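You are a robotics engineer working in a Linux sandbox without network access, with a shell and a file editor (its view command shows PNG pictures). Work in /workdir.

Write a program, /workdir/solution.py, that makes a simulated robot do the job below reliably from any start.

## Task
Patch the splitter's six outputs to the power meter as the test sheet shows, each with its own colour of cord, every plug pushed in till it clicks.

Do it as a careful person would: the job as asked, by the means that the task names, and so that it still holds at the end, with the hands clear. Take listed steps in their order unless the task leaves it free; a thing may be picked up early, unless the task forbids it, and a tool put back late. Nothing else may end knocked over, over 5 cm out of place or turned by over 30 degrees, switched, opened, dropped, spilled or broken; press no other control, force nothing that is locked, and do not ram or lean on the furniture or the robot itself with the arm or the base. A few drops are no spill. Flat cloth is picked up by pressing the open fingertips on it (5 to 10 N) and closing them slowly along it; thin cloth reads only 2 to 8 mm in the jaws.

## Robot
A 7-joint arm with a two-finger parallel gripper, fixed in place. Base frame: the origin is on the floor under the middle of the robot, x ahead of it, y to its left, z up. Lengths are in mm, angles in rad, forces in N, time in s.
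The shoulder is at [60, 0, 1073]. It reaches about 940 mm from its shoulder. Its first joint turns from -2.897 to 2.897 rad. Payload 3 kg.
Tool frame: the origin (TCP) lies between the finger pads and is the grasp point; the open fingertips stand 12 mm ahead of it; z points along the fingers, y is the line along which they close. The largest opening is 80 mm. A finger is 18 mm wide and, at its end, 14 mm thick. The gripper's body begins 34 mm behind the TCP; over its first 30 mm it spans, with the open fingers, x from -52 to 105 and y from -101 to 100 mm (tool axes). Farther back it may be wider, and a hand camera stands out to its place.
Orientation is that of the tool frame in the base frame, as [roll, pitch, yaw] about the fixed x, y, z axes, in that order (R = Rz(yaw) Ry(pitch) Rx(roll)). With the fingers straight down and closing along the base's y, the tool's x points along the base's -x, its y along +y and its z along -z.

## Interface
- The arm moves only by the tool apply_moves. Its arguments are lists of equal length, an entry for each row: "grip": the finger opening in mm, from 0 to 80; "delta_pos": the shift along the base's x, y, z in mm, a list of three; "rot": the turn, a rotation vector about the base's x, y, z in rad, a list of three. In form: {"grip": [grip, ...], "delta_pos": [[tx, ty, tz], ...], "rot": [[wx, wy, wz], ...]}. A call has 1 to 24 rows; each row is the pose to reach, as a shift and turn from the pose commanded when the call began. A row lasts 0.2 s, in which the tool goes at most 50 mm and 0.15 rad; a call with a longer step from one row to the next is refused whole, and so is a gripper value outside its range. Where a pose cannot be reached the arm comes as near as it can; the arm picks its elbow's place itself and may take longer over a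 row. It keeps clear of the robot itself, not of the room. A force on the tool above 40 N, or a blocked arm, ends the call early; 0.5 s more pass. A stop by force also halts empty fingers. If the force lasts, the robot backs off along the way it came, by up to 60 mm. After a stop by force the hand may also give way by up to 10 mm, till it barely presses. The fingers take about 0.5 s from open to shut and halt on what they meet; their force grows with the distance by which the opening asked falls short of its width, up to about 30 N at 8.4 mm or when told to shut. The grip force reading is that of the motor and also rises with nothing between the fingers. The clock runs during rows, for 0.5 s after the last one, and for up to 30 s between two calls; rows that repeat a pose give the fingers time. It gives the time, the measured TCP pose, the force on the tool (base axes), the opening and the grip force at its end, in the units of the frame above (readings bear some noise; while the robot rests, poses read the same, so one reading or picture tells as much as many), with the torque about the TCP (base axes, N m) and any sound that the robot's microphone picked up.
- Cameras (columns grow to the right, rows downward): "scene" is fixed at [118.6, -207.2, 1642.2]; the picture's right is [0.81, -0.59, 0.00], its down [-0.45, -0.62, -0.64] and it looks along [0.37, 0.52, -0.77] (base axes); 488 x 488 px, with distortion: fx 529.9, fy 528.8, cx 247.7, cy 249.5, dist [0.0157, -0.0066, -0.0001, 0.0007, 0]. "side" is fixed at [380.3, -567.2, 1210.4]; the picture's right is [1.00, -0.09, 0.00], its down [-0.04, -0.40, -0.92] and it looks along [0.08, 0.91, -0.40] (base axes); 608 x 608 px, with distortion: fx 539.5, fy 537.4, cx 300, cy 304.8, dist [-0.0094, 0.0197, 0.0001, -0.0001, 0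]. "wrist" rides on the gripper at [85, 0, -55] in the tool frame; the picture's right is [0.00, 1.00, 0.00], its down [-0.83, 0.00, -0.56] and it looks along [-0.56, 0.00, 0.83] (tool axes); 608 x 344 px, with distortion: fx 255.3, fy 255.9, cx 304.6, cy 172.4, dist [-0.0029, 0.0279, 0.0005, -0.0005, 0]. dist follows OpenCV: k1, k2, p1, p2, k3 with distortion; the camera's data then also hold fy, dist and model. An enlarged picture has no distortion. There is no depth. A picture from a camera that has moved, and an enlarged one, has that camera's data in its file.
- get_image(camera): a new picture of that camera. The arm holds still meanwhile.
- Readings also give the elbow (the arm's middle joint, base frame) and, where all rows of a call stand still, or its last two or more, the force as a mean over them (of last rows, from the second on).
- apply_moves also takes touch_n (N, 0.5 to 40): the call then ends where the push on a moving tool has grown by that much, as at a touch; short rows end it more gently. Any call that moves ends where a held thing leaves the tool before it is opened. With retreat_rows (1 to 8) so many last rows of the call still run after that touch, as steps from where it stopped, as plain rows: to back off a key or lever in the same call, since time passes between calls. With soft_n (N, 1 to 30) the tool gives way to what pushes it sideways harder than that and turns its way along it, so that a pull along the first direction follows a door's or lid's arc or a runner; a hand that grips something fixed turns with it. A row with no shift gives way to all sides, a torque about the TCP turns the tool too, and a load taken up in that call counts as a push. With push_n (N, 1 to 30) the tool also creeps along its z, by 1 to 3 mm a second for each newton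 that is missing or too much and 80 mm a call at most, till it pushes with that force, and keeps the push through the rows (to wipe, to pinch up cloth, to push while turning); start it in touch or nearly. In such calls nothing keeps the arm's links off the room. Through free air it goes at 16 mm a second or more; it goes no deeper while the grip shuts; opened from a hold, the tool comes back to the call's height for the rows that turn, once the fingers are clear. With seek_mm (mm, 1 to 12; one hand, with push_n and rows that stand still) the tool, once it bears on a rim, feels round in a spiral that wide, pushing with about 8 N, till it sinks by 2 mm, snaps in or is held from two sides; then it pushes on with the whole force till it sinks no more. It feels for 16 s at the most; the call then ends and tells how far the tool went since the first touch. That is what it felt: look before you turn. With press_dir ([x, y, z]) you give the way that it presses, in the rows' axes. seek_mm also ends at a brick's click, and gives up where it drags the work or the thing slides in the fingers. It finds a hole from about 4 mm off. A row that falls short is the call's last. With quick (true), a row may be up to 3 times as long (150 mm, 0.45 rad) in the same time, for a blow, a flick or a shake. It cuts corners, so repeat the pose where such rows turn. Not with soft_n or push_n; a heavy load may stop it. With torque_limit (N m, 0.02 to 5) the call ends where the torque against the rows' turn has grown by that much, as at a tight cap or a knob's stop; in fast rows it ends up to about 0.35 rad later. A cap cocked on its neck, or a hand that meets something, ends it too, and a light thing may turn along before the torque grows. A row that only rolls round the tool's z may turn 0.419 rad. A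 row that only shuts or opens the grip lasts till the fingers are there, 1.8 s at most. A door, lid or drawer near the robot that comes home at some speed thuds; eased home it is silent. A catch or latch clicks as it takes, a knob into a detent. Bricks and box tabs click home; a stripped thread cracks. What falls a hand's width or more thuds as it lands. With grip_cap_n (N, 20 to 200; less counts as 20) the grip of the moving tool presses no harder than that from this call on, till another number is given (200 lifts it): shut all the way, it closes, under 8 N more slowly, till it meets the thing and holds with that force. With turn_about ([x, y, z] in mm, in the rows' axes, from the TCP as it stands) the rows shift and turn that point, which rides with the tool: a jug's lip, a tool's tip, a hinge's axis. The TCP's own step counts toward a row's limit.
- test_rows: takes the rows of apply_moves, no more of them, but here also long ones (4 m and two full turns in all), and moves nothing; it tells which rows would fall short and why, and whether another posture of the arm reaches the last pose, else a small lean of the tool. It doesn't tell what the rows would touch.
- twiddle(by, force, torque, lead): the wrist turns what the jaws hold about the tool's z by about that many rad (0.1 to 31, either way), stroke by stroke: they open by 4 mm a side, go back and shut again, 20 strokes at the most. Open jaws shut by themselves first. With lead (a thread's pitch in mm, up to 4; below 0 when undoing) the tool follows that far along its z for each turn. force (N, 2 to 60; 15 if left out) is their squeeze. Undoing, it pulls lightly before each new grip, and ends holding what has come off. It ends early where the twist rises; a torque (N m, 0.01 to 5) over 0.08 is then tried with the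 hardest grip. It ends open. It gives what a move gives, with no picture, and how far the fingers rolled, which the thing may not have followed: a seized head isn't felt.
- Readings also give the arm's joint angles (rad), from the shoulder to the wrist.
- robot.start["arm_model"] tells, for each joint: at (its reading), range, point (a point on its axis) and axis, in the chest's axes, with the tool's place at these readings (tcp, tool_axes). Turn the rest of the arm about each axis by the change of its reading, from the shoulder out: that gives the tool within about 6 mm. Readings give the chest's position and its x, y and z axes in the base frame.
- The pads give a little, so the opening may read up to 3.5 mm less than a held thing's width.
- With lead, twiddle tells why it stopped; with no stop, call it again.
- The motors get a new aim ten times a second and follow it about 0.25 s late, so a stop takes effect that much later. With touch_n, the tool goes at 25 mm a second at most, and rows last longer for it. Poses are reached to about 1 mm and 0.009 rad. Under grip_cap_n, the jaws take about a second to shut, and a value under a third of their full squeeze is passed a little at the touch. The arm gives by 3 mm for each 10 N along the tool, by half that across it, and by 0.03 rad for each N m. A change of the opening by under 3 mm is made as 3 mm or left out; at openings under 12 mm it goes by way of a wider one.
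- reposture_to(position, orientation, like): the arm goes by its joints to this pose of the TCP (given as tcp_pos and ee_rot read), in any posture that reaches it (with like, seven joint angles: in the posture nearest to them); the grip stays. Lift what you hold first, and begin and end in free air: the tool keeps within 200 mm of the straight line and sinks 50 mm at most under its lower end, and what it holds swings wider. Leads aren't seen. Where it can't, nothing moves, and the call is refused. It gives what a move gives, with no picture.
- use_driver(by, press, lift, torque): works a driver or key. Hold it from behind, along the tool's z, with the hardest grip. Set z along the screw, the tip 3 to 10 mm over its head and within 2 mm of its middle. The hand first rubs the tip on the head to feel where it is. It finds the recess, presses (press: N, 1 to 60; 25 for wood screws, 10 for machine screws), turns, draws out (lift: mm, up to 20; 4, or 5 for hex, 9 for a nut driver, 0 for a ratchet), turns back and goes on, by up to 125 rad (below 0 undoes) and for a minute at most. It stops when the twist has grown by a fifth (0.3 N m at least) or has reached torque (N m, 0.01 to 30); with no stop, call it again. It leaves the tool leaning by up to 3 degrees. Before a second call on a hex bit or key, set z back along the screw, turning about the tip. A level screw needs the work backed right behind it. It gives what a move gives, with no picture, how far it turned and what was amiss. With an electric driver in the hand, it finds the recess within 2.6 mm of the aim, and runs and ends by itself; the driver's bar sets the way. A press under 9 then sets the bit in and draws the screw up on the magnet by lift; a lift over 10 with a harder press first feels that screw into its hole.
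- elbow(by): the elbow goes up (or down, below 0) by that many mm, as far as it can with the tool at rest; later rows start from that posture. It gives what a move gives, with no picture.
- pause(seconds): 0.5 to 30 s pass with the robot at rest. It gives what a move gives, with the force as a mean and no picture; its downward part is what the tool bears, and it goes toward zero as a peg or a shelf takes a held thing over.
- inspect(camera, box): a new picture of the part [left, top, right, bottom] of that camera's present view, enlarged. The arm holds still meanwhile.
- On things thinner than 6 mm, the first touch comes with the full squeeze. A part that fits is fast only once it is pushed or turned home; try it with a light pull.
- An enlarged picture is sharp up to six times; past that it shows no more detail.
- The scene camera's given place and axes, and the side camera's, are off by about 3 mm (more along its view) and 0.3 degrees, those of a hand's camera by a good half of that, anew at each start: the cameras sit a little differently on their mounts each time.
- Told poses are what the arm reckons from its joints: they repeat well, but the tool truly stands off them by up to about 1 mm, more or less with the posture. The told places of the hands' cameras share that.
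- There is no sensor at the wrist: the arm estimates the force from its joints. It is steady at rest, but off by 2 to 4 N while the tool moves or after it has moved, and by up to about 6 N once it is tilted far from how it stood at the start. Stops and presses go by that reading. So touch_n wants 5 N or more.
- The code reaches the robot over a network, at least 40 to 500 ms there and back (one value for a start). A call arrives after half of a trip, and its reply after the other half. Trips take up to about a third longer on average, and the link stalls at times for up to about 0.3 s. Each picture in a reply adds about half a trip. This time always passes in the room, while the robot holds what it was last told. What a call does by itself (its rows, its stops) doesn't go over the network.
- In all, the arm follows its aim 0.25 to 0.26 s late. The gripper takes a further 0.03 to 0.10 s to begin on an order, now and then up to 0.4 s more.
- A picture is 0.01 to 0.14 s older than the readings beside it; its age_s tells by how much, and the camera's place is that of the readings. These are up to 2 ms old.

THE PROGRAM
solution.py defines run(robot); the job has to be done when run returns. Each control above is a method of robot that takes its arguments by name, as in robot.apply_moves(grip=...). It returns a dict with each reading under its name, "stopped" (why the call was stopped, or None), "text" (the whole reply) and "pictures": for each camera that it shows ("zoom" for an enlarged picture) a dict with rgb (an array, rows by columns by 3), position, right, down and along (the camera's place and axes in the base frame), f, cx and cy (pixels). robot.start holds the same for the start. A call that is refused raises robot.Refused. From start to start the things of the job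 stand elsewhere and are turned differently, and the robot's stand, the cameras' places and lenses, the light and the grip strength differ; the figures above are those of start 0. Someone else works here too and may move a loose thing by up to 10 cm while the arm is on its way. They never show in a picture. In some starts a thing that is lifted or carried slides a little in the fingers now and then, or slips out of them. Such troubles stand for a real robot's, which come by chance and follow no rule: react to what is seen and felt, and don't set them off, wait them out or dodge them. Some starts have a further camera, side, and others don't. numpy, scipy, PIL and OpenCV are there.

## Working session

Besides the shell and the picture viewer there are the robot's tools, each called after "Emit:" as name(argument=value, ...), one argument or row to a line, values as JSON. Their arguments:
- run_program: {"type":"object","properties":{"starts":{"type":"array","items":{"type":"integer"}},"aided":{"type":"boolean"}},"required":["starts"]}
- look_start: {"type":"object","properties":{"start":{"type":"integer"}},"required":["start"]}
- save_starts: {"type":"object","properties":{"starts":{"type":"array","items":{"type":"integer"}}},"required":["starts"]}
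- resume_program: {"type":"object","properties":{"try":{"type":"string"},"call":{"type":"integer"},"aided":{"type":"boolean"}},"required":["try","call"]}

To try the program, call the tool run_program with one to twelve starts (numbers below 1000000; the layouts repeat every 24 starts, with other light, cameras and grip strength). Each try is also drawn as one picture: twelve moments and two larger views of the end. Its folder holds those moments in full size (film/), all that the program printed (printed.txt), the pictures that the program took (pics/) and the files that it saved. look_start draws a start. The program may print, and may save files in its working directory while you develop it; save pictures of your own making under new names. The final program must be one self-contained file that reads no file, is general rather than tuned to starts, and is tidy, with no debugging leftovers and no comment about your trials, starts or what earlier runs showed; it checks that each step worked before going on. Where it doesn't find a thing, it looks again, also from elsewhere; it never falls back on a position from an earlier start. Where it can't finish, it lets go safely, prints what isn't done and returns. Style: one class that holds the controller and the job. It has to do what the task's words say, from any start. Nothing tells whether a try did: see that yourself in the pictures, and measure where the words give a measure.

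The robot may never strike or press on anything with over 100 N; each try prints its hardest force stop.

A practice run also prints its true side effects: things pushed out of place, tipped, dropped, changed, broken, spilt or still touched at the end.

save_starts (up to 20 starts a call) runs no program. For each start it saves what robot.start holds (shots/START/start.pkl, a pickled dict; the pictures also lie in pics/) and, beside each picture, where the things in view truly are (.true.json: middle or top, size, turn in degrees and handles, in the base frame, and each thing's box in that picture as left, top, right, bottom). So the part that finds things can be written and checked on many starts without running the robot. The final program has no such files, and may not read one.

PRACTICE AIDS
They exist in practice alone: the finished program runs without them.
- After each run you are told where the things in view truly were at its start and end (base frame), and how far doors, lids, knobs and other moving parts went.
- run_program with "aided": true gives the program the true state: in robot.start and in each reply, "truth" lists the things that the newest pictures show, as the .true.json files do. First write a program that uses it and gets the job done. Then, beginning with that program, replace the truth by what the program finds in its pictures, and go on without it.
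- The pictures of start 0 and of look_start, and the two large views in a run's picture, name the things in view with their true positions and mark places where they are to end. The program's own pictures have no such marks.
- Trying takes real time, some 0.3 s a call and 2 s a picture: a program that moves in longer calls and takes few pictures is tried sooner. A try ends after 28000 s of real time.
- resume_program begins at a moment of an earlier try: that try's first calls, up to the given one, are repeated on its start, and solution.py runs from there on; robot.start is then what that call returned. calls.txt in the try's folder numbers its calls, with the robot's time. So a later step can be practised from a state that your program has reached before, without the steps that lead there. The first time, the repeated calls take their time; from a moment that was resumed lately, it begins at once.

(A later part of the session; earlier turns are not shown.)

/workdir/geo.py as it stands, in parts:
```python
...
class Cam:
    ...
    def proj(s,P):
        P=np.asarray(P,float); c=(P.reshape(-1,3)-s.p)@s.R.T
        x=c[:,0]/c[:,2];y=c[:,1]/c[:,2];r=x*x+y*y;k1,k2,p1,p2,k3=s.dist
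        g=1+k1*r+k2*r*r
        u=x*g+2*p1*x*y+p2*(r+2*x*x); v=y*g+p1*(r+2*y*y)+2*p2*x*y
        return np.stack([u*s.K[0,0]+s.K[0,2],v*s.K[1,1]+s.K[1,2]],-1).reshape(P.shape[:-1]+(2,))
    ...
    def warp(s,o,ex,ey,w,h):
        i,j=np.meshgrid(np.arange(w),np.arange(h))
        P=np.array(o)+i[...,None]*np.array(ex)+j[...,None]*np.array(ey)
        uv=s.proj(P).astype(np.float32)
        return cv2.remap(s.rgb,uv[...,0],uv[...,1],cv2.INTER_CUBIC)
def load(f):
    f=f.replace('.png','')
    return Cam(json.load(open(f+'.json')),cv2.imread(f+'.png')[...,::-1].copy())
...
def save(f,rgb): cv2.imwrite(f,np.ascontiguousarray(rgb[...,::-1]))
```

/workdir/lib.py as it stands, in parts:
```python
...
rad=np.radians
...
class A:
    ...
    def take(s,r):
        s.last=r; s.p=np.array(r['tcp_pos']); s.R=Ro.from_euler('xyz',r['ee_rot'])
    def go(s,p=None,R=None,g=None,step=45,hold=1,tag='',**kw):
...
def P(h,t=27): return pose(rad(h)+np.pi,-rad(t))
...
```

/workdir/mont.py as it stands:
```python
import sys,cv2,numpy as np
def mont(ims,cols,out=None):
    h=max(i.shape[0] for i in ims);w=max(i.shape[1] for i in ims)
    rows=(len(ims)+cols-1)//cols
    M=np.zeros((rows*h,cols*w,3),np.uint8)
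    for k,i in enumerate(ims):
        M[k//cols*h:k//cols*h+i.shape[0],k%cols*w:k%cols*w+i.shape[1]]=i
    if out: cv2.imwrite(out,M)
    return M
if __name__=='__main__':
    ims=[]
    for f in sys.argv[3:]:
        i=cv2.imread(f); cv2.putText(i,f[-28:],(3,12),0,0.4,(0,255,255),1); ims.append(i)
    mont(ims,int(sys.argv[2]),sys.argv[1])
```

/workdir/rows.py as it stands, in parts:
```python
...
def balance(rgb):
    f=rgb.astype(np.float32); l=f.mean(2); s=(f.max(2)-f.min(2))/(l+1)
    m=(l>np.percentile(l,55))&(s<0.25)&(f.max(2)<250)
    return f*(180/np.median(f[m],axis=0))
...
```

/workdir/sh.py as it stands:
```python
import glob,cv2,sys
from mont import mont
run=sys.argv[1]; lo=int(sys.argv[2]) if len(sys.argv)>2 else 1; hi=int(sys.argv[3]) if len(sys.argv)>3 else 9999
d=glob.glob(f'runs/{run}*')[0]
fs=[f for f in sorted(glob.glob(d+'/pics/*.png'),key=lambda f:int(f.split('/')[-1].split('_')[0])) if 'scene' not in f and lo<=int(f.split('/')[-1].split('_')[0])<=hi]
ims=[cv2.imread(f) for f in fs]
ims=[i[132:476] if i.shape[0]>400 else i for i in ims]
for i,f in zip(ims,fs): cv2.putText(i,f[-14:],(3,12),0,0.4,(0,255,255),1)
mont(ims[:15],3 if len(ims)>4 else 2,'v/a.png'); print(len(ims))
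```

View /workdir/v/a.png

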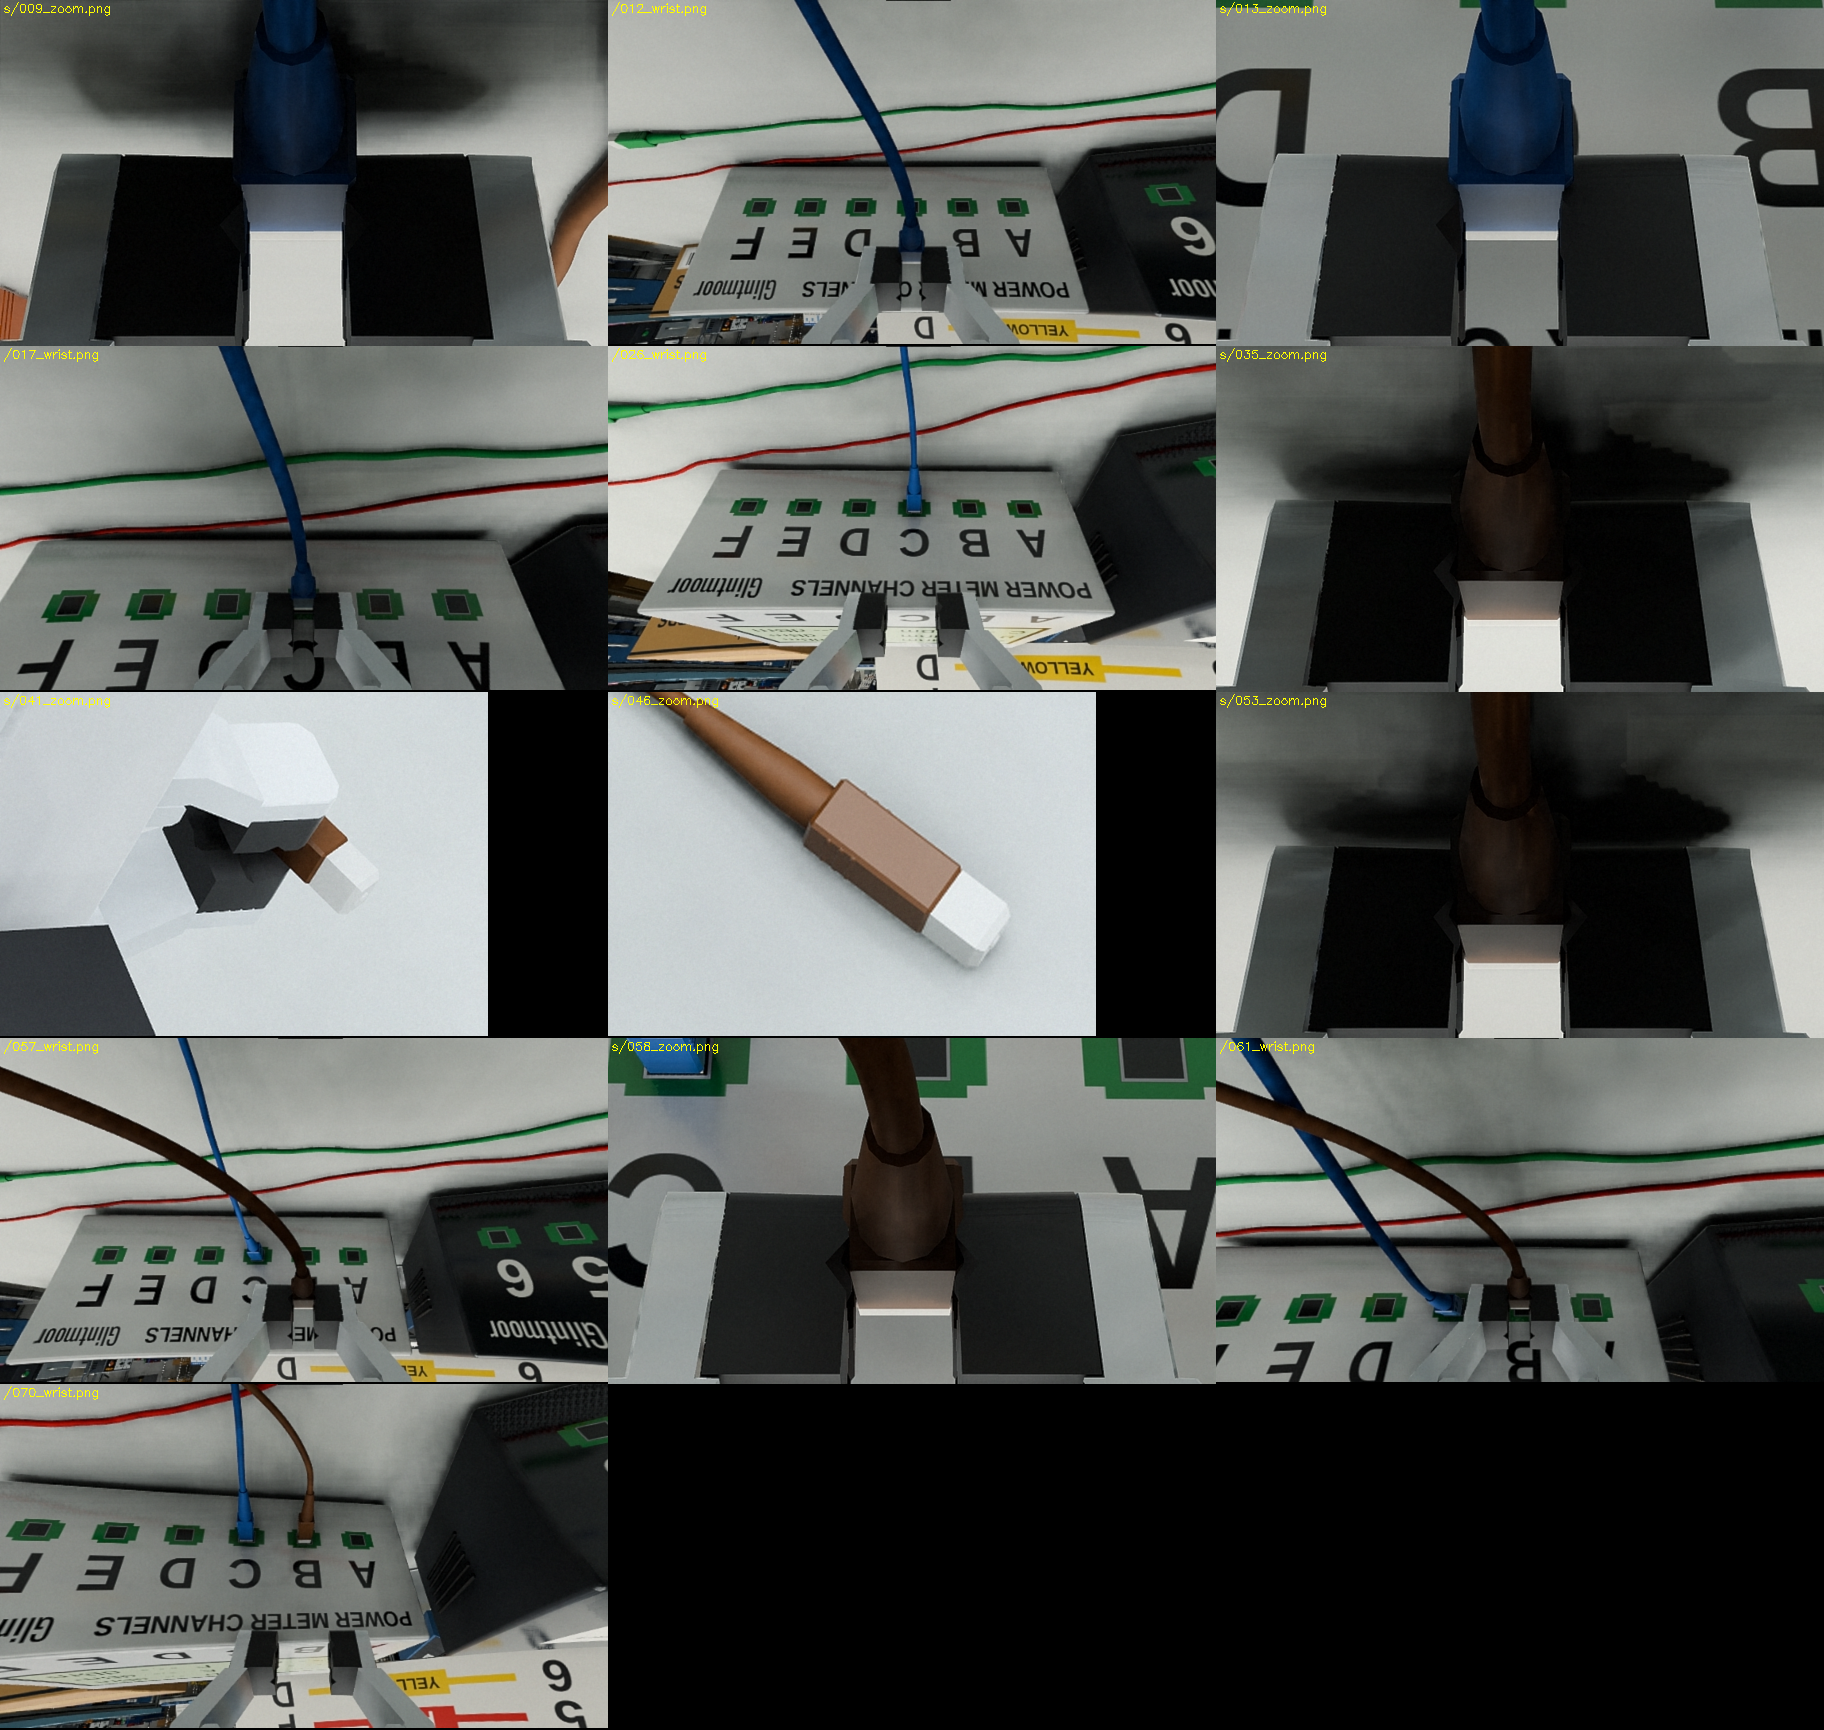

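```bash
cd /workdir && sed -n 9,19p runs/017_start0/printed.txt | cut -c1-330; grep -n -i "heard\|snap" runs/0*/printed.txt | cut -c1-260 | head; sed -n 18,24p runs/017_start0/calls.txt | cut -c1-300; for r in 008 009 010 011; do echo == $r; tail -22 runs/${r}_start0/printed.txt | cut -c1-200 | grep -v "^{" | head -14; done
```

```text
 18.3 [574.9, 271.7, 794.8] err [-0.98  0.32 -1.3 ] 0.0 F [0.2, -2.3, 1.8] g 7.6 29.7  [-1.9 -0.7  2.5  2.3  0.1  0.   0.9] []
 19.5 [576.1, 270.9, 796.2] err [ 0.22 -0.48  0.1 ] 0.0 F [-0.2, -2.0, 1.3] g 7.6 29.8  [-1.9 -0.7  2.5  2.3  0.1  0.   0.9] []
PUSH 24.4 [593.9, 267.4, 796.8] err [-9.29  2.22  0.7 ] 0.3 F [0.0, -2.0, 0.9] g 8.0 30.2 stopped in row 21: the force o [-2.  -0.7  2.5  2.2  0.1  0.   0.8] []
depth 13.049042292539099
 25.3 [582.0, 269.9, 796.1] err [-0.71  0.07  0.  ] 0.4 F [-0.1, -1.5, 1.4] g 8.0 29.9  [-1.9 -0.7  2.5  2.3  0.1  0.   0.8] []
SEEK None stopped in row 3: it sank and bears again, or is held from two sides; the commanded pose is now the measured one [0.3 2.1 0.5] 0.17270703870926168
 32.9 [605.4, 266.3, 796.7] err [-1.5 -0.2  0.1] 0.0 F [0.2, -1.5, 2.5] g 19.6 0.1  [-2.1 -0.7  2.6  2.2  0.1  0.1  0.8] []
 33.9 [605.4, 266.0, 826.5] err [ 0.  -0.3 -0.2] 0.0 F [0.3, -1.6, 2.3] g 19.6 0.2  [-2.  -0.6  2.5  2.2  0.1  0.2  0.8] []
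 35.0 [576.6, 273.0, 866.2] err [ 0.45  0.35 -0.3 ] 0.0 F [-0.5, -2.0, 1.3] g 19.6 0.0  [-1.8 -0.5  2.4  2.3  0.1  0.2  0.8] []
 36.3 [576.5, 272.8, 926.1] err [-0.1 -0.2 -0.1] 0.0 F [-0.4, -1.6, 1.9] g 19.6 0.1  [-1.7 -0.4  2.2  2.3 -0.   0.3  0.9] []
 38.9 [476.8, -29.1, 860.1] err [-0.27 -0.1   0.1 ] 0.4 F [0.2, -0.6, 1.1] g 19.6 0.0  [-1.6 -0.5  1.8  2.7  0.1  0.4  1.6] []
runs/008_start0/printed.txt:17:heard: snap
runs/010_start0/printed.txt:13:    print(dl,dz,rel(r0),rel(r),np.dot(r['force'],n).round(1),'heard' in r['text'],a.r.get_image(camera='scene')['truth'][2]['tilt'] if dz==-2 or dl==-2.1 else '')
runs/011_start0/printed.txt:21:16 [-18.81   0.65   0.2 ] -9.1 ['heard: snap']
runs/011_start0/printed.txt:23:{'stopped': None, 'time': 93.8, 'tcp_pos': [588.7, 268.7, 793.5], 'ee_rot': [3.138, -0.609, -0.225], 'force': [-10.1, -3.2, 2.6], 'torque': [-0.06, -0.08, 0.02], 'grip_width': 8.0, 'finger_force': 30.5, 'joint angles': [0.915, 0.
18 32.9 s apply_moves
19 33.9 s apply_moves
20 35.0 s apply_moves
21 35.1 s get_image
22 36.3 s apply_moves
23 38.9 s apply_moves
24 40.2 s apply_moves
== 008
 22.1 [579.3, 269.7, 795.3] err [-0.83  0.15  0.1 ] [-0.05  0.01 -0.03] F [-0.6, -2.0, 2.2] g 8.0 30.3 None ['mean force: [-0.47, -2.01, 2.11]']
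time: 26.0
tcp_pos: [590.3, 267.9, 794.6]
ee_rot: [3.135, -0.566, -0.222]
force: [-2.8, -2.6, 2.4]
mean force: [-11.91, -0.23, 2.32]
torque: [0.03, -0.02, 0.13]
grip_width: 8.0
finger_force: 29.8
joint angles: [0.84, 0.607, -0.419, 2.115, -1.297, 0.155, -1.117]
elbow: [247.0, 158.1, 1289.1]
joints allow a turn about the tool's z of: [5.236, -2.443]
the tool went since the first touch: [9.4, -1.3, -0.5]
chest position: [0.1, 0.0, 1072.9]
== 009
 38.2 [520.3, 480.1, 849.3] err [ 0.3  0.1 -0.7] [0.06 0.08 0.06] F [-1.0, -3.2, 2.3] g 20.0 0.1 None []
== 010
0 2 [-28.23   0.15   2.  ] [-26.63   0.31   2.1 ] -9.6 False 
0 1.3 [-28.46  -0.21   0.9 ] [-24.4    0.41   0.7 ] -6.2 False 
0 0.6 [-28.36  -0.19   0.5 ] [-24.18   0.35   0.6 ] -6.4 False 
0 0 [-28.56   0.69  -0.5 ] [-24.18   0.35   0.  ] -7.0 False 
0 -0.6 [-28.25   0.66  -0.6 ] [-24.1    0.47  -0.4 ] -7.0 False 
0 -1.3 [-27.89   0.43  -1.4 ] [-24.56   0.68  -1.  ] -6.3 False 
Traceback (most recent call last):
  File "solution.py", line 42, in run
    print(dl,dz,rel(r0),rel(r),np.dot(r['force'],n).round(1),'heard' in r['text'],a.r.get_image(camera='scene')['truth'][2]['tilt'] if dz==-2 or dl==-2.1 else '')
                                                                                  ~~~~~~~~~~~~~~~~~~~~~~~~~~~~~~~~~~~~~~~~~^^^^^^^^
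== 011
0 -1.7 [-28.16   0.27  -1.6 ] [-26.46   0.45  -1.6 ] -8.8 False
0 -2.2 [-28.67   0.25  -2.7 ] [-26.4    0.67  -2.7 ] -9.3 False
2.1 0 [-28.23   2.82   0.  ] [-26.53   2.59   0.  ] -10.5 False
1.4 0 [-28.34   1.97  -0.3 ] [-25.96   1.89   0.1 ] -11.1 False
0.7 0 [-28.19   1.29   0.  ] [-24.27   0.74   0.5 ] -5.8 False
-0.7 0 [-27.78  -0.06   0.4 ] [-23.67   0.37   0.3 ] -6.4 False
-1.4 0 [-28.07  -1.04  -0.2 ] [-24.06   0.28   0.3 ] -5.6 False
-2.1 0 [-27.92  -1.22   0.1 ] [-24.19  -0.06   0.2 ] -5.7 False
27 [-26.5    0.64   0.  ] -1.5 []
26 [-26.5    0.64   0.  ] -1.1 []
25 [-25.72   0.82   0.2 ] -2.7 []
24 [-24.88   0.29   0.1 ] -4.4 []
23 [-24.25   0.64   0.2 ] -6.0 []
22 [-24.25   0.64   0.2 ] -6.8 []
```

```bash
cd /workdir && cat > fit.py <<'E'
import numpy as np,cv2,glob,pickle
from geo import *
from rows import balance
from scipy.optimize import minimize
from scipy.ndimage import map_coordinates
def frame_model():
    a,b=np.meshgrid(np.arange(-14.5,15,1.),np.arange(-10.5,11,1.)); a=a.ravel();b=b.ravel()
    g=(((abs(a)<11)&(abs(b)<5))|((abs(a)<8)&(abs(b)<7.5)))&~((abs(a)<5.5)&(abs(b)<5))
    w=g-g.mean(); return np.concatenate([a+38*(k-2.5) for k in range(6)]),np.tile(b,6),np.tile(w/np.abs(w).sum()*2,6)/6
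def fit(c,p,h,freez=False):
    f=balance(c.rgb); g=np.clip(f[...,1]-np.maximum(f[...,0],f[...,2]),-3,40); A,Bz,W=frame_model()
    x=np.array([p[0],p[1],h*100,p[2]])
    for sg in (2,0.7):
        G=cv2.GaussianBlur(g,(0,0),sg)
        def cost(x):
            t=np.array([np.sin(x[2]/100),-np.cos(x[2]/100)]); z=x[3] if freez else p[2]
            uv=c.proj(np.c_[x[0]+A*t[0],x[1]+A*t[1],z+Bz]); return -W@map_coordinates(G,[uv[:,1],uv[:,0]],order=1)
        r=minimize(cost,x,method='Nelder-Mead',options=dict(initial_simplex=np.vstack([x,x+np.eye(4)*sg]),xatol=.03,fatol=.003)); x=r.x
    return -r.fun,np.array([x[0],x[1],x[3] if freez else p[2]]),x[2]/100
if __name__=='__main__':
    c=load('runs/017_start0/pics/012_wrist.png'); s,p,h=fit(c,[603,246,782],np.radians(-12.8),True); print(s,p,np.degrees(h))
    t=np.array([np.sin(h),-np.cos(h),0]); w=c.warp(p-t*120+[0,0,15],t/6,np.array([0,0,-1/6]),1440,180)
    for k in range(0,1440,30): w[:4,k]=255
    for k in range(0,180,30): w[k,::8]=255
    save('v/a.png',w)
    B=pickle.load(open('boxes.pkl','rb'));B2={}
    for s in range(23):
        c=load(glob.glob(f'runs/01[23]_start{s}/pics/00[45]_wrist.png')[-1]); b=[fit(c,p,h) for _,p,h in B[s]]
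        n=np.array([np.cos(b[0][2]),np.sin(b[0][2])]); b.sort(key=lambda q:q[1][0]*n[1]-q[1][1]*n[0]); B2[s]=b; o=[]
        for me,ot,sg in((b[0],b[1],1),(b[1],b[0],-1)):
            n=np.array([np.cos(me[2]),np.sin(me[2])]);t=np.array([n[1],-n[0]]); t2=np.array([np.sin(ot[2]),-np.cos(ot[2])])
            F=ot[1][:2]+np.arange(-130,131)[:,None]*t2-me[1][:2]; lat=F@t*sg-95; pr=-F@n
            o.append(f"gap {lat.min()-35:3.0f} corner {pr[lat.argmin()]:4.0f} at100 {pr[np.abs(lat-100).argmin()]:4.0f}")
        print(s,round(b[0][0],1),round(b[1][0],1),'| S6:',o[0],'| MA:',o[1])
    pickle.dump(B2,open('boxes.pkl','wb'))
E
python3 fit.py
```

```text
21.296199033303623 [602.19662175 244.60879623 782.71591726] -12.710671501704878
0 5.9 8.0 | S6: gap  26 corner  -12 at100   -4 | MA: gap  23 corner   17 at100   26
1 5.9 10.8 | S6: gap  36 corner   19 at100   16 | MA: gap  35 corner  -22 at100  -25
2 8.3 8.9 | S6: gap  20 corner   15 at100   28 | MA: gap  23 corner   -9 at100    3
3 7.2 13.0 | S6: gap  39 corner  -10 at100  -11 | MA: gap  40 corner    9 at100    8
4 7.6 9.8 | S6: gap  20 corner  -11 at100   -6 | MA: gap  19 corner   13 at100   19
5 8.4 10.9 | S6: gap  45 corner   11 at100   13 | MA: gap  46 corner   -8 at100   -7
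6 6.4 11.9 | S6: gap  24 corner  -50 at100  -44 | MA: gap  17 corner   52 at100   59
7 4.2 6.3 | S6: gap  37 corner  -39 at100  -42 | MA: gap  40 corner   36 at100   34
8 4.6 7.0 | S6: gap  31 corner  -35 at100  -33 | MA: gap  28 corner   38 at100   41
9 6.0 6.4 | S6: gap  33 corner   -7 at100   -5 | MA: gap  33 corner    9 at100   10
10 4.8 9.3 | S6: gap  41 corner  -21 at100  -23 | MA: gap  43 corner   18 at100   16
11 7.4 9.3 | S6: gap  16 corner   30 at100   34 | MA: gap  19 corner  -28 at100  -24
12 8.0 8.3 | S6: gap  37 corner   -1 at100    1 | MA: gap  37 corner    4 at100    6
13 5.3 7.6 | S6: gap  23 corner  -12 at100  -11 | MA: gap  23 corner   12 at100   13
14 5.3 7.6 | S6: gap  33 corner   62 at100   59 | MA: gap  27 corner  -64 at100  -67
15 7.9 11.4 | S6: gap  31 corner    4 at100   11 | MA: gap  32 corner    3 at100   10
16 11.6 11.9 | S6: gap  36 corner   22 at100   29 | MA: gap  40 corner  -14 at100   -9
17 7.5 12.3 | S6: gap  36 corner   -3 at100   -2 | MA: gap  35 corner    4 at100    5
18 9.4 16.5 | S6: gap  20 corner    3 at100    9 | MA: gap  20 corner   -1 at100    5
19 4.9 6.0 | S6: gap  33 corner   19 at100   19 | MA: gap  33 corner  -19 at100  -19
20 8.8 8.5 | S6: gap  35 corner    0 at100    4 | MA: gap  35 corner    4 at100    8
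21 5.9 6.6 | S6: gap  33 corner   14 at100   21 | MA: gap  35 corner   -8 at100   -1
22 8.1 11.6 | S6: gap  36 corner   -1 at100   -1 | MA: gap  36 corner    0 at100    0
```

View /workdir/v/a.png

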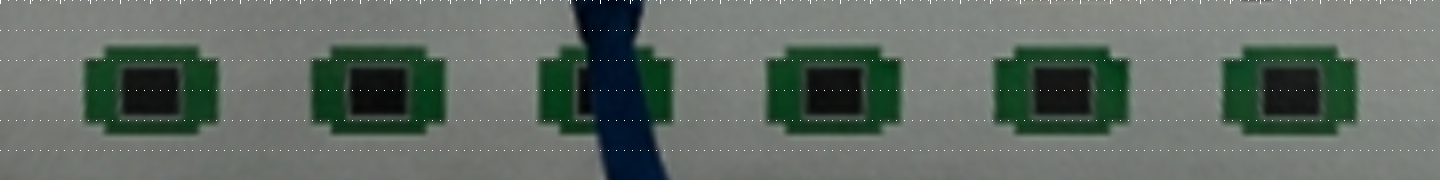

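```bash
cd /workdir && cat > exp.py <<'E'
def pick(a,t,up,s):
    hd=t['yaw']+90; d=np.array([np.cos(rad(hd)),np.sin(rad(hd)),0]); c=np.array(t['centre'])+d*s
    a.go([c[0],c[1],860],P(hd),g=20); a.go([c[0],c[1],768]); a.go([c[0],c[1],750],touch_n=5,step=2); z0=a.p[2]
    a.go([c[0],c[1],z0+up],hold=2); a.go(g=0,hold=3,tag='GRIP'); z=a.p[2]; a.r.inspect(camera='wrist',box=[254,215,356,285]); a.go(a.p+Z*80,step=20)
    return z,d
def insert(a,S,hd,z,back):
    n=np.array([np.cos(rad(hd)),np.sin(rad(hd)),0]); S=np.array([S[0],S[1],z])
    a.go(S-n*80+Z*45,P(hd)); a.r.inspect(camera='wrist',box=[254,215,356,285])
    a.go(S-n*(back+12)); a.go(S-n*(back+12),hold=2)
    for k,d in enumerate([9]+[2]*7):
        r=a.r.apply_moves(grip=[0]*4,delta_pos=[(n*d*f).tolist() for f in(.4,.8,1,1)],rot=[[0,0,0]]*4); a.take(r)
        print('PUSH',k,round((S-a.p)@n,1),round(np.dot(r['force'],n),1),r.get('heard'),r['grip_width'])
        if 'heard' in r: break
    a.r.inspect(camera='wrist',box=[254,215,356,285])
    a.go(g=20,hold=2); a.go(a.p+Z*30-n*3); a.go(a.p+Z*60-n*30)
def run(robot):
    a=A(robot); a.g=20
    a.go([420,250,950],P(-20))
    z,d=pick(a,dict(centre=[437,129,744],yaw=-180),0,-17)
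    insert(a,[606.6,264.4],-12.8,z+38.1,34.8)
    a.go(g=0)
    out=[]
    h=rad(-1.0); n=np.array([np.cos(h),np.sin(h),0]); l=np.array([-n[1],n[0],0]); C=np.array([623.5,532.5,793.])
    a.go(C-n*80+Z*60,P(-1))
    for y in (0,130+30,130+60,130+80,130+92,130+98,130+103):
        a.go(C-n*45+l*y); a.go(C+n*20+l*y,touch_n=5,step=2.8); out.append((y-130,round((C-a.p)@n,1),bool(a.last['stopped'])))
        a.go(C-n*45+l*y)
    print('OUT',out)
    a.go(C-n*80+Z*120); robot.get_image(camera='wrist')
    a.go(C-n*25-l*38+Z*0)
    for k in range(8):
        r=robot.apply_moves(grip=[0]*4,delta_pos=[(n*5*f).tolist() for f in(.4,.8,1,1)],rot=[[0,0,0]]*4); a.take(r)
        print('SLIDE',round((C-a.p)@n,1),r['force'],r.get('heard'))
    a.go(C-n*80); a.go(C-n*80+Z*120); robot.get_image(camera='wrist')
    a.go([420,380,1000],P(0,20))
    for b in ([200,230,400,340],[400,200,600,340],[0,200,200,340]):
        print('TR',[(t['name'],t['centre'],t.get('size'),t.get('yaw')) for t in robot.inspect(camera='wrist',box=b)['truth'] if 'plug' not in t['name'] and 'cord' not in t['name'][-4:]])
E
cat lib.py exp.py > solution.py
```

```text
(no output)
```

Emit:
run_program(
  starts=[0],
  aided=true,
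)

```text
start 0: the program ran to its end; ended at 78 s after 65 calls; force stops 0; side effects: none; picture: runs/018_start0/film.png
truly, at the start (base frame, mm): blue patch cord middle [435.0, 427.0, 742.0]; blue plug middle [436.0, 725.0, 744.0], turned 0.0 degrees; blue plug middle [437.0, 129.0, 744.0], turned -180.0 degrees; orange patch cord middle [374.0, 309.0, 742.0]; orange plug middle [352.0, 603.0, 744.0], turned 2.0 degrees; orange plug middle [388.0, 18.0, 744.0], turned -173.0 degrees; green patch cord middle [562.0, 391.0, 742.0]; green plug middle [592.0, 688.0, 744.0], turned -6.0 degrees; green plug middle [533.0, 94.0, 744.0], turned 174.0 degrees; brown patch cord middle [445.0, 264.0, 743.0]; brown plug middle [331.0, 525.0, 746.0], turned 45.0 degrees; brown plug middle [477.0, -28.0, 744.0], turned -176.0 degrees; red patch cord middle [586.0, 235.0, 742.0]; red plug middle [592.0, 533.0, 744.0], turned -1.0 degrees; red plug middle [581.0, -63.0, 744.0], turned 179.0 degrees; yellow patch cord middle [346.0, 433.0, 742.0]
truly, at the end (base frame, mm): blue patch cord middle [437.0, 435.0, 746.0]; blue plug middle [436.0, 712.0, 744.0], turned -1.0 degrees; blue plug middle [585.0, 269.0, 779.0], turned -102.0 degrees; orange patch cord middle [374.0, 309.0, 742.0]; orange plug middle [352.0, 603.0, 744.0], turned 2.0 degrees; orange plug middle [388.0, 18.0, 744.0], turned -173.0 degrees; green patch cord middle [562.0, 391.0, 742.0]; green plug middle [592.0, 688.0, 744.0], turned -6.0 degrees; green plug middle [533.0, 94.0, 744.0], turned 174.0 degrees; brown patch cord middle [442.0, 264.0, 743.0]; brown plug middle [331.0, 525.0, 746.0], turned 45.0 degrees; brown plug middle [477.0, -28.0, 744.0], turned -175.0 degrees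; red patch cord middle [586.0, 235.0, 742.0]; red plug middle [592.0, 533.0, 744.0], turned -1.0 degrees; red plug middle [581.0, -63.0, 744.0], turned 179.0 degrees; yellow patch cord middle [346.0, 433.0, 742.0]
ched; short ']
 53.9 [577.3, 672.8, 793.1] err [ -5.19 -88.45   0.1 ] 0.0 F [-0.2, -1.3, 2.0] g 0.0 23.7  [-2.  -1.5  2.7  0.5  0.1  1.   1.1] ['out of reach, approached as far as the arm can: row 1 (row 1: the arm is stretched; short ']
 54.7 [577.3, 672.8, 793.1] err [-70.18 -87.32   0.1 ] 0.0 F [-0.4, -1.2, 2.0] g 0.0 23.4  [-2.  -1.5  2.7  0.5  0.1  1.   1.1] ['out of reach, approached as far as the arm can: row 1 (row 1: the arm is stretched; short ']
 55.5 [576.6, 673.3, 793.2] err [ -5.89 -87.95   0.2 ] 0.0 F [0.1, -1.1, 1.9] g 0.0 23.7  [-2.  -1.5  2.7  0.5  0.1  1.   1.1] ['out of reach, approached as far as the arm can: row 1 (row 1: the arm is stretched; short ']
 56.2 [576.6, 673.3, 793.2] err [ -5.97 -92.95   0.2 ] 0.0 F [0.0, -1.1, 1.8] g 0.0 23.5  [-2.  -1.5  2.7  0.5  0.1  1.   1.1] ['out of reach, approached as far as the arm can: row 1 (row 1: the arm is stretched; short ']
 57.0 [576.8, 673.1, 793.7] err [-70.76 -92.02   0.7 ] 0.0 F [0.2, -0.6, 2.1] g 0.0 24.0  [-2.  -1.5  2.7  0.5  0.1  0.9  1.1] ['out of reach, approached as far as the arm can: row 1 (row 1: the arm is stretched; short ']
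 57.8 [576.0, 673.7, 793.8] err [ -6.57 -92.55   0.8 ] 0.0 F [0.9, -0.7, 1.8] g 0.0 23.3  [-2.  -1.5  2.7  0.5  0.1  1.   1.1] ['out of reach, approached as far as the arm can: row 1 (row 1: the arm is stretched; short ']
OUT [(-130, np.float64(14.8), True), (30, np.float64(44.2), False), (60, np.float64(45.9), False), (80, np.float64(47.1), False), (92, np.float64(48.6), False), (98, np.float64(48.6), False), (103, np.float64(49.1), False)]
 59.8 [543.7, 533.7, 912.4] err [ 0.19 -0.2  -0.6 ] 0.1 F [0.2, -1.3, 1.2] g 0.0 23.7  [-1.6 -0.8  2.4  1.8  0.2  0.5  0.9] []
 61.5 [598.0, 494.7, 793.3] err [ 0.16 -0.24  0.3 ] 0.1 F [-0.2, -1.8, 2.2] g 0.0 23.4  [-1.8 -1.   2.6  1.7  0.3  0.3  0.8] []
SLIDE 19.7 [-0.3, -1.0, 2.4] None
SLIDE 15.5 [-0.3, -0.9, 2.4] None
SLIDE 14.9 [-10.8, -1.3, 3.0] None
SLIDE 12.7 [-18.4, -1.8, 4.2] None
SLIDE 6.9 [-16.8, -1.1, 3.9] None
SLIDE 3.1 [-21.3, -2.8, 4.2] None
SLIDE -2.8 [-18.0, -2.6, 3.6] None
SLIDE -8.5 [-17.8, -4.3, 2.6] None
 73.8 [549.5, 532.0, 792.9] err [ 5.99 -1.9  -0.1 ] 0.5 F [-0.5, -2.2, 1.7] g 0.0 23.6  [-1.7 -1.   2.5  1.7  0.2  0.4  0.9] []
 75.2 [543.9, 533.9, 913.4] err [0.39 0.   0.4 ] 0.1 F [-0.2, -2.8, 2.0] g 0.0 23.4  [-1.6 -0.7  2.4  1.8  0.2  0.5  0.9] []
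 77.1 [420.3, 379.6, 1000.2] err [ 0.3 -0.4  0.2] 0.4 F [0.4, -1.9, 1.0] g 0.0 23.3  [-1.   0.2  1.9  2.4 -0.7  0.7  1.4] []
TR []
TR []
TR []
```

```bash
cd /workdir && grep -E "GRIP|PUSH|OUT|reach" runs/018_start0/printed.txt | cut -c1-250; python3 sh.py 018; python3 -c "
from fit import *
for f in sorted(glob.glob('runs/018_start0/pics/0[3-9]*wrist.png')):
    c=load(f); s,p,h=fit(c,[623,532,782],0); 
    for dx in (10,20,25):
      for dh in (0,-4,-8):
        r=fit(c,[623+dx,532,782],np.radians(dh))
        if r[0]>s: s,p,h=r
    print(s,p,np.degrees(h))
"
```

```text
GRIP 12.4 [437.0, 145.4, 757.3] err [-0.3 -0.7  0.2] 0.1 F [0.8, -1.2, 3.1] g 4.2 29.8  [-1.5 -0.8  2.2  2.5  0.6  0.6  1.8] []
PUSH 0 40.2 -7.1 None 4.0
PUSH 1 39.4 -7.9 None 4.0
PUSH 2 33.7 -1.2 None 0.0
PUSH 3 31.5 -0.7 None 0.0
PUSH 4 29.7 0.1 None 0.0
PUSH 5 27.5 0.4 None 0.0
PUSH 6 25.5 -0.2 None 0.0
PUSH 7 24.5 -2.2 None 0.0
 44.3 [580.5, 670.0, 792.7] err [ -0.8  -23.26  -0.3 ] 0.1 F [-0.5, -1.3, 1.4] g 0.0 23.3  [-2.  -1.5  2.5  0.5  0.2  1.   1.1] ['out of reach, approached as far as the arm can: row 4 (row 4: the arm is stretched; short ']
 45.2 [581.7, 669.3, 792.6] err [-64.59 -22.83  -0.4 ] 0.0 F [-0.3, -2.3, 0.1] g 0.0 23.1  [-2.  -1.5  2.5  0.5  0.2  0.9  1.1] ['out of reach, approached as far as the arm can: row 2 (row 2: the arm is stretched; short ']
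 46.0 [580.9, 670.1, 792.8] err [ -0.4  -23.16  -0.2 ] 0.1 F [0.1, -2.2, 0.6] g 0.0 23.4  [-2.  -1.5  2.6  0.5  0.2  1.   1.1] ['out of reach, approached as far as the arm can: row 1 (row 1: the arm is stretched; short ']
 46.8 [580.1, 670.3, 793.1] err [ -1.72 -52.96   0.1 ] 0.1 F [-0.8, -2.0, 2.0] g 0.0 23.1  [-2.  -1.5  2.6  0.5  0.1  0.9  1.1] ['out of reach, approached as far as the arm can: row 1 (row 1: the arm is stretched; short ']
 47.8 [580.0, 670.3, 792.7] err [-66.81 -51.82  -0.3 ] 0.1 F [-0.9, -2.0, 1.5] g 0.0 23.6  [-2.  -1.5  2.6  0.5  0.1  0.9  1.1] ['out of reach, approached as far as the arm can: row 1 (row 1: the arm is stretched; short ']
 48.5 [579.2, 670.9, 793.0] err [ -2.62 -52.36   0.  ] 0.1 F [-0.7, -2.0, 2.0] g 0.0 23.3  [-2.  -1.5  2.6  0.5  0.1  0.9  1.1] ['out of reach, approached as far as the arm can: row 1 (row 1: the arm is stretched; short ']
 49.3 [578.5, 671.5, 793.0] err [ -3.67 -71.75   0.  ] 0.0 F [-0.8, -2.4, 2.0] g 0.0 22.5  [-2.  -1.5  2.6  0.5  0.1  0.9  1.1] ['out of reach, approached as far as the arm can: row 1 (row 1: the arm is stretched; short ']
 50.1 [578.8, 671.6, 793.2] err [-68.36 -70.52   0.2 ] 0.0 F [-0.3, -1.4, 2.6] g 0.0 23.4  [-2.  -1.5  2.6  0.5  0.1  1.   1.1] ['out of reach, approached as far as the arm can: row 1 (row 1: the arm is stretched; short ']
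 50.8 [578.1, 671.8, 792.8] err [ -4.07 -71.45  -0.2 ] 0.0 F [0.0, -1.5, 2.6] g 0.0 22.9  [-2.  -1.5  2.6  0.5  0.1  1.   1.1] ['out of reach, approached as far as the arm can: row 1 (row 1: the arm is stretched; short ']
 51.6 [577.2, 672.9, 793.1] err [ -5.18 -82.35   0.1 ] 0.1 F [0.1, -1.1, 2.1] g 0.0 23.2  [-2.  -1.5  2.7  0.5  0.1  1.   1.1] ['out of reach, approached as far as the arm can: row 1 (row 1: the arm is stretched; short ']
 52.4 [577.3, 672.8, 793.1] err [-70.07 -81.32   0.1 ] 0.5 F [-0.3, -1.3, 1.9] g 0.0 23.4  [-2.  -1.5  2.7  0.5  0.1  1.   1.1] ['out of reach, approached as far as the arm can: row 1 (row 1: the arm is stretched; short ']
 53.1 [577.3, 672.8, 793.1] err [ -5.08 -82.45   0.1 ] 0.0 F [-0.4, -1.3, 1.8] g 0.0 23.5  [-2.  -1.5  2.7  0.5  0.1  1.   1.1] ['out of reach, approached as far as the arm can: row 1 (row 1: the arm is stretched; short ']
 53.9 [577.3, 672.8, 793.1] err [ -5.19 -88.45   0.1 ] 0.0 F [-0.2, -1.3, 2.0] g 0.0 23.7  [-2.  -1.5  2.7  0.5  0.1  1.   1.1] ['out of reach, approached as far as the arm can: row 1 (row 1: the arm is stretched; short ']
 54.7 [577.3, 672.8, 793.1] err [-70.18 -87.32   0.1 ] 0.0 F [-0.4, -1.2, 2.0] g 0.0 23.4  [-2.  -1.5  2.7  0.5  0.1  1.   1.1] ['out of reach, approached as far as the arm can: row 1 (row 1: the arm is stretched; short ']
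 55.5 [576.6, 673.3, 793.2] err [ -5.89 -87.95   0.2 ] 0.0 F [0.1, -1.1, 1.9] g 0.0 23.7  [-2.  -1.5  2.7  0.5  0.1  1.   1.1] ['out of reach, approached as far as the arm can: row 1 (row 1: the arm is stretched; short ']
 56.2 [576.6, 673.3, 793.2] err [ -5.97 -92.95   0.2 ] 0.0 F [0.0, -1.1, 1.8] g 0.0 23.5  [-2.  -1.5  2.7  0.5  0.1  1.   1.1] ['out of reach, approached as far as the arm can: row 1 (row 1: the arm is stretched; short ']
 57.0 [576.8, 673.1, 793.7] err [-70.76 -92.02   0.7 ] 0.0 F [0.2, -0.6, 2.1] g 0.0 24.0  [-2.  -1.5  2.7  0.5  0.1  0.9  1.1] ['out of reach, approached as far as the arm can: row 1 (row 1: the arm is stretched; short ']
 57.8 [576.0, 673.7, 793.8] err [ -6.57 -92.55   0.8 ] 0.0 F [0.9, -0.7, 1.8] g 0.0 23.3  [-2.  -1.5  2.7  0.5  0.1  1.   1.1] ['out of reach, approached as far as the arm can: row 1 (row 1: the arm is stretched; short ']
OUT [(-130, np.float64(14.8), True), (30, np.float64(44.2), False), (60, np.float64(45.9), False), (80, np.float64(47.1), False), (92, np.float64(48.6), False), (98, np.float64(48.6), False), (103, np.float64(49.1), False)]
8
23.132446059377653 [623.09416567 527.20020575 782.        ] -0.8671315390642547
23.81899342987221 [645.60850291 524.68441361 782.        ] 1.791851323055834
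```

View /workdir/v/a.png

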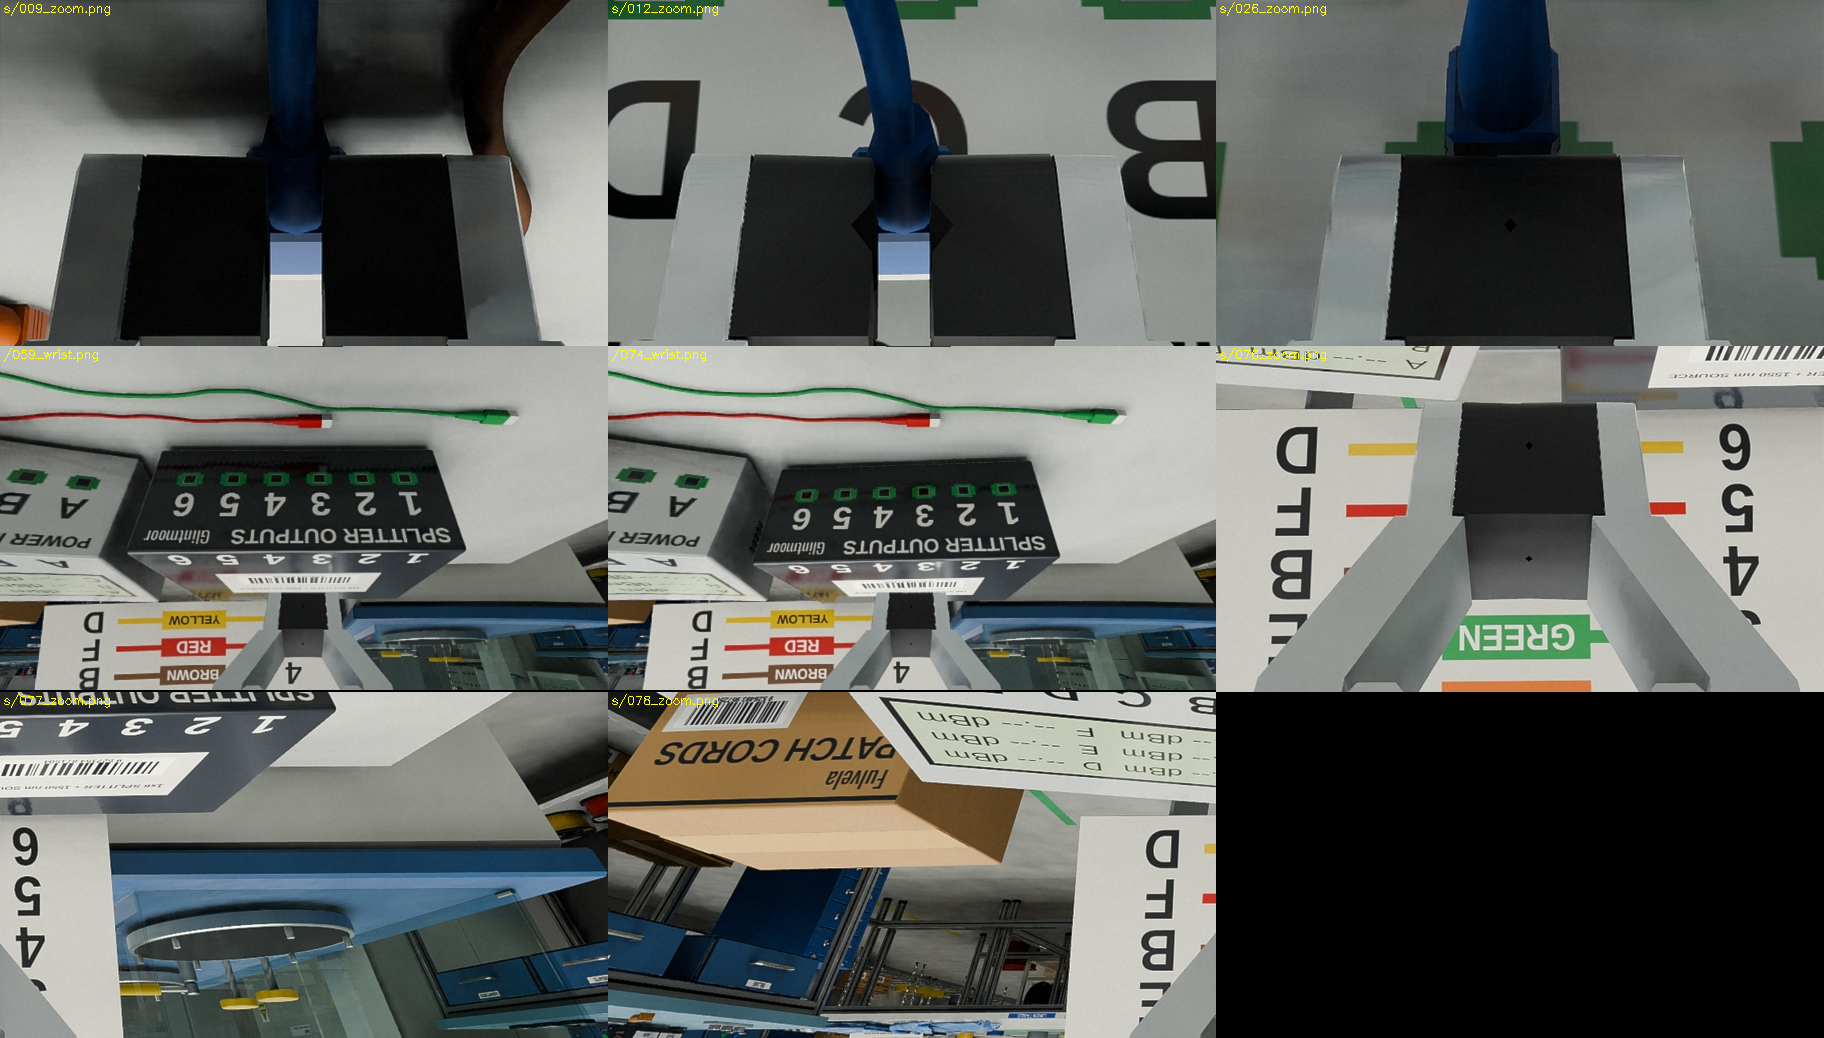

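```bash
cd /workdir && cat > exp.py <<'E'
import io,contextlib
def run(robot):
  with contextlib.redirect_stdout(io.StringIO()):
    a=A(robot); a.g=0
    o=[]
    a.go([480,300,950],P(-12.7))
    for tgt,hd in (([400,420,-150],0),([-50,-300,-190],-110),([0,0,0],10)):
        r=robot.test_rows(grip=[0,0],delta_pos=[[tgt[0],tgt[1],0],tgt],rot=[[0,0,rad(hd)]]*2); o.append({k:v for k,v in r.items() if k!='pictures'})
    h=rad(-12.7); n=np.array([np.cos(h),np.sin(h),0]); l=np.array([-n[1],n[0],0]); C=np.array([602.2,244.6,793.])
    out=[]
    a.go(C-n*60+Z*60-l*160)
    for y in (-40,30,60,80,92,98,103):
        a.go(C-n*30-l*(130+y)); a.go(C+n*20-l*(130+y),touch_n=5,step=2.2); out.append((y,round(float((C-a.p)@n),1),bool(a.last['stopped'])))
        a.go(C-n*30-l*(130+y))
    a.go(a.p+Z*120)
    a.go([420,380,1000],P(0,-20)); robot.inspect(camera='wrist',box=[254,215,356,285])
    a.go([400,380,1170],P(0,40),g=80); robot.get_image(camera='wrist')
    r=robot.reposture_to(position=[420,380,1000],orientation=P(0,-20).as_euler('xyz').tolist(),like=[0.8,0,0,2.2,0,1.3,0.6]); o.append((r['joint angles'],r['tcp_pos'],r['time'],a.last['time']))
  print(out)
  for x in o: print(x)
E
cat lib.py exp.py > solution.py
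```

```text
(no output)
```

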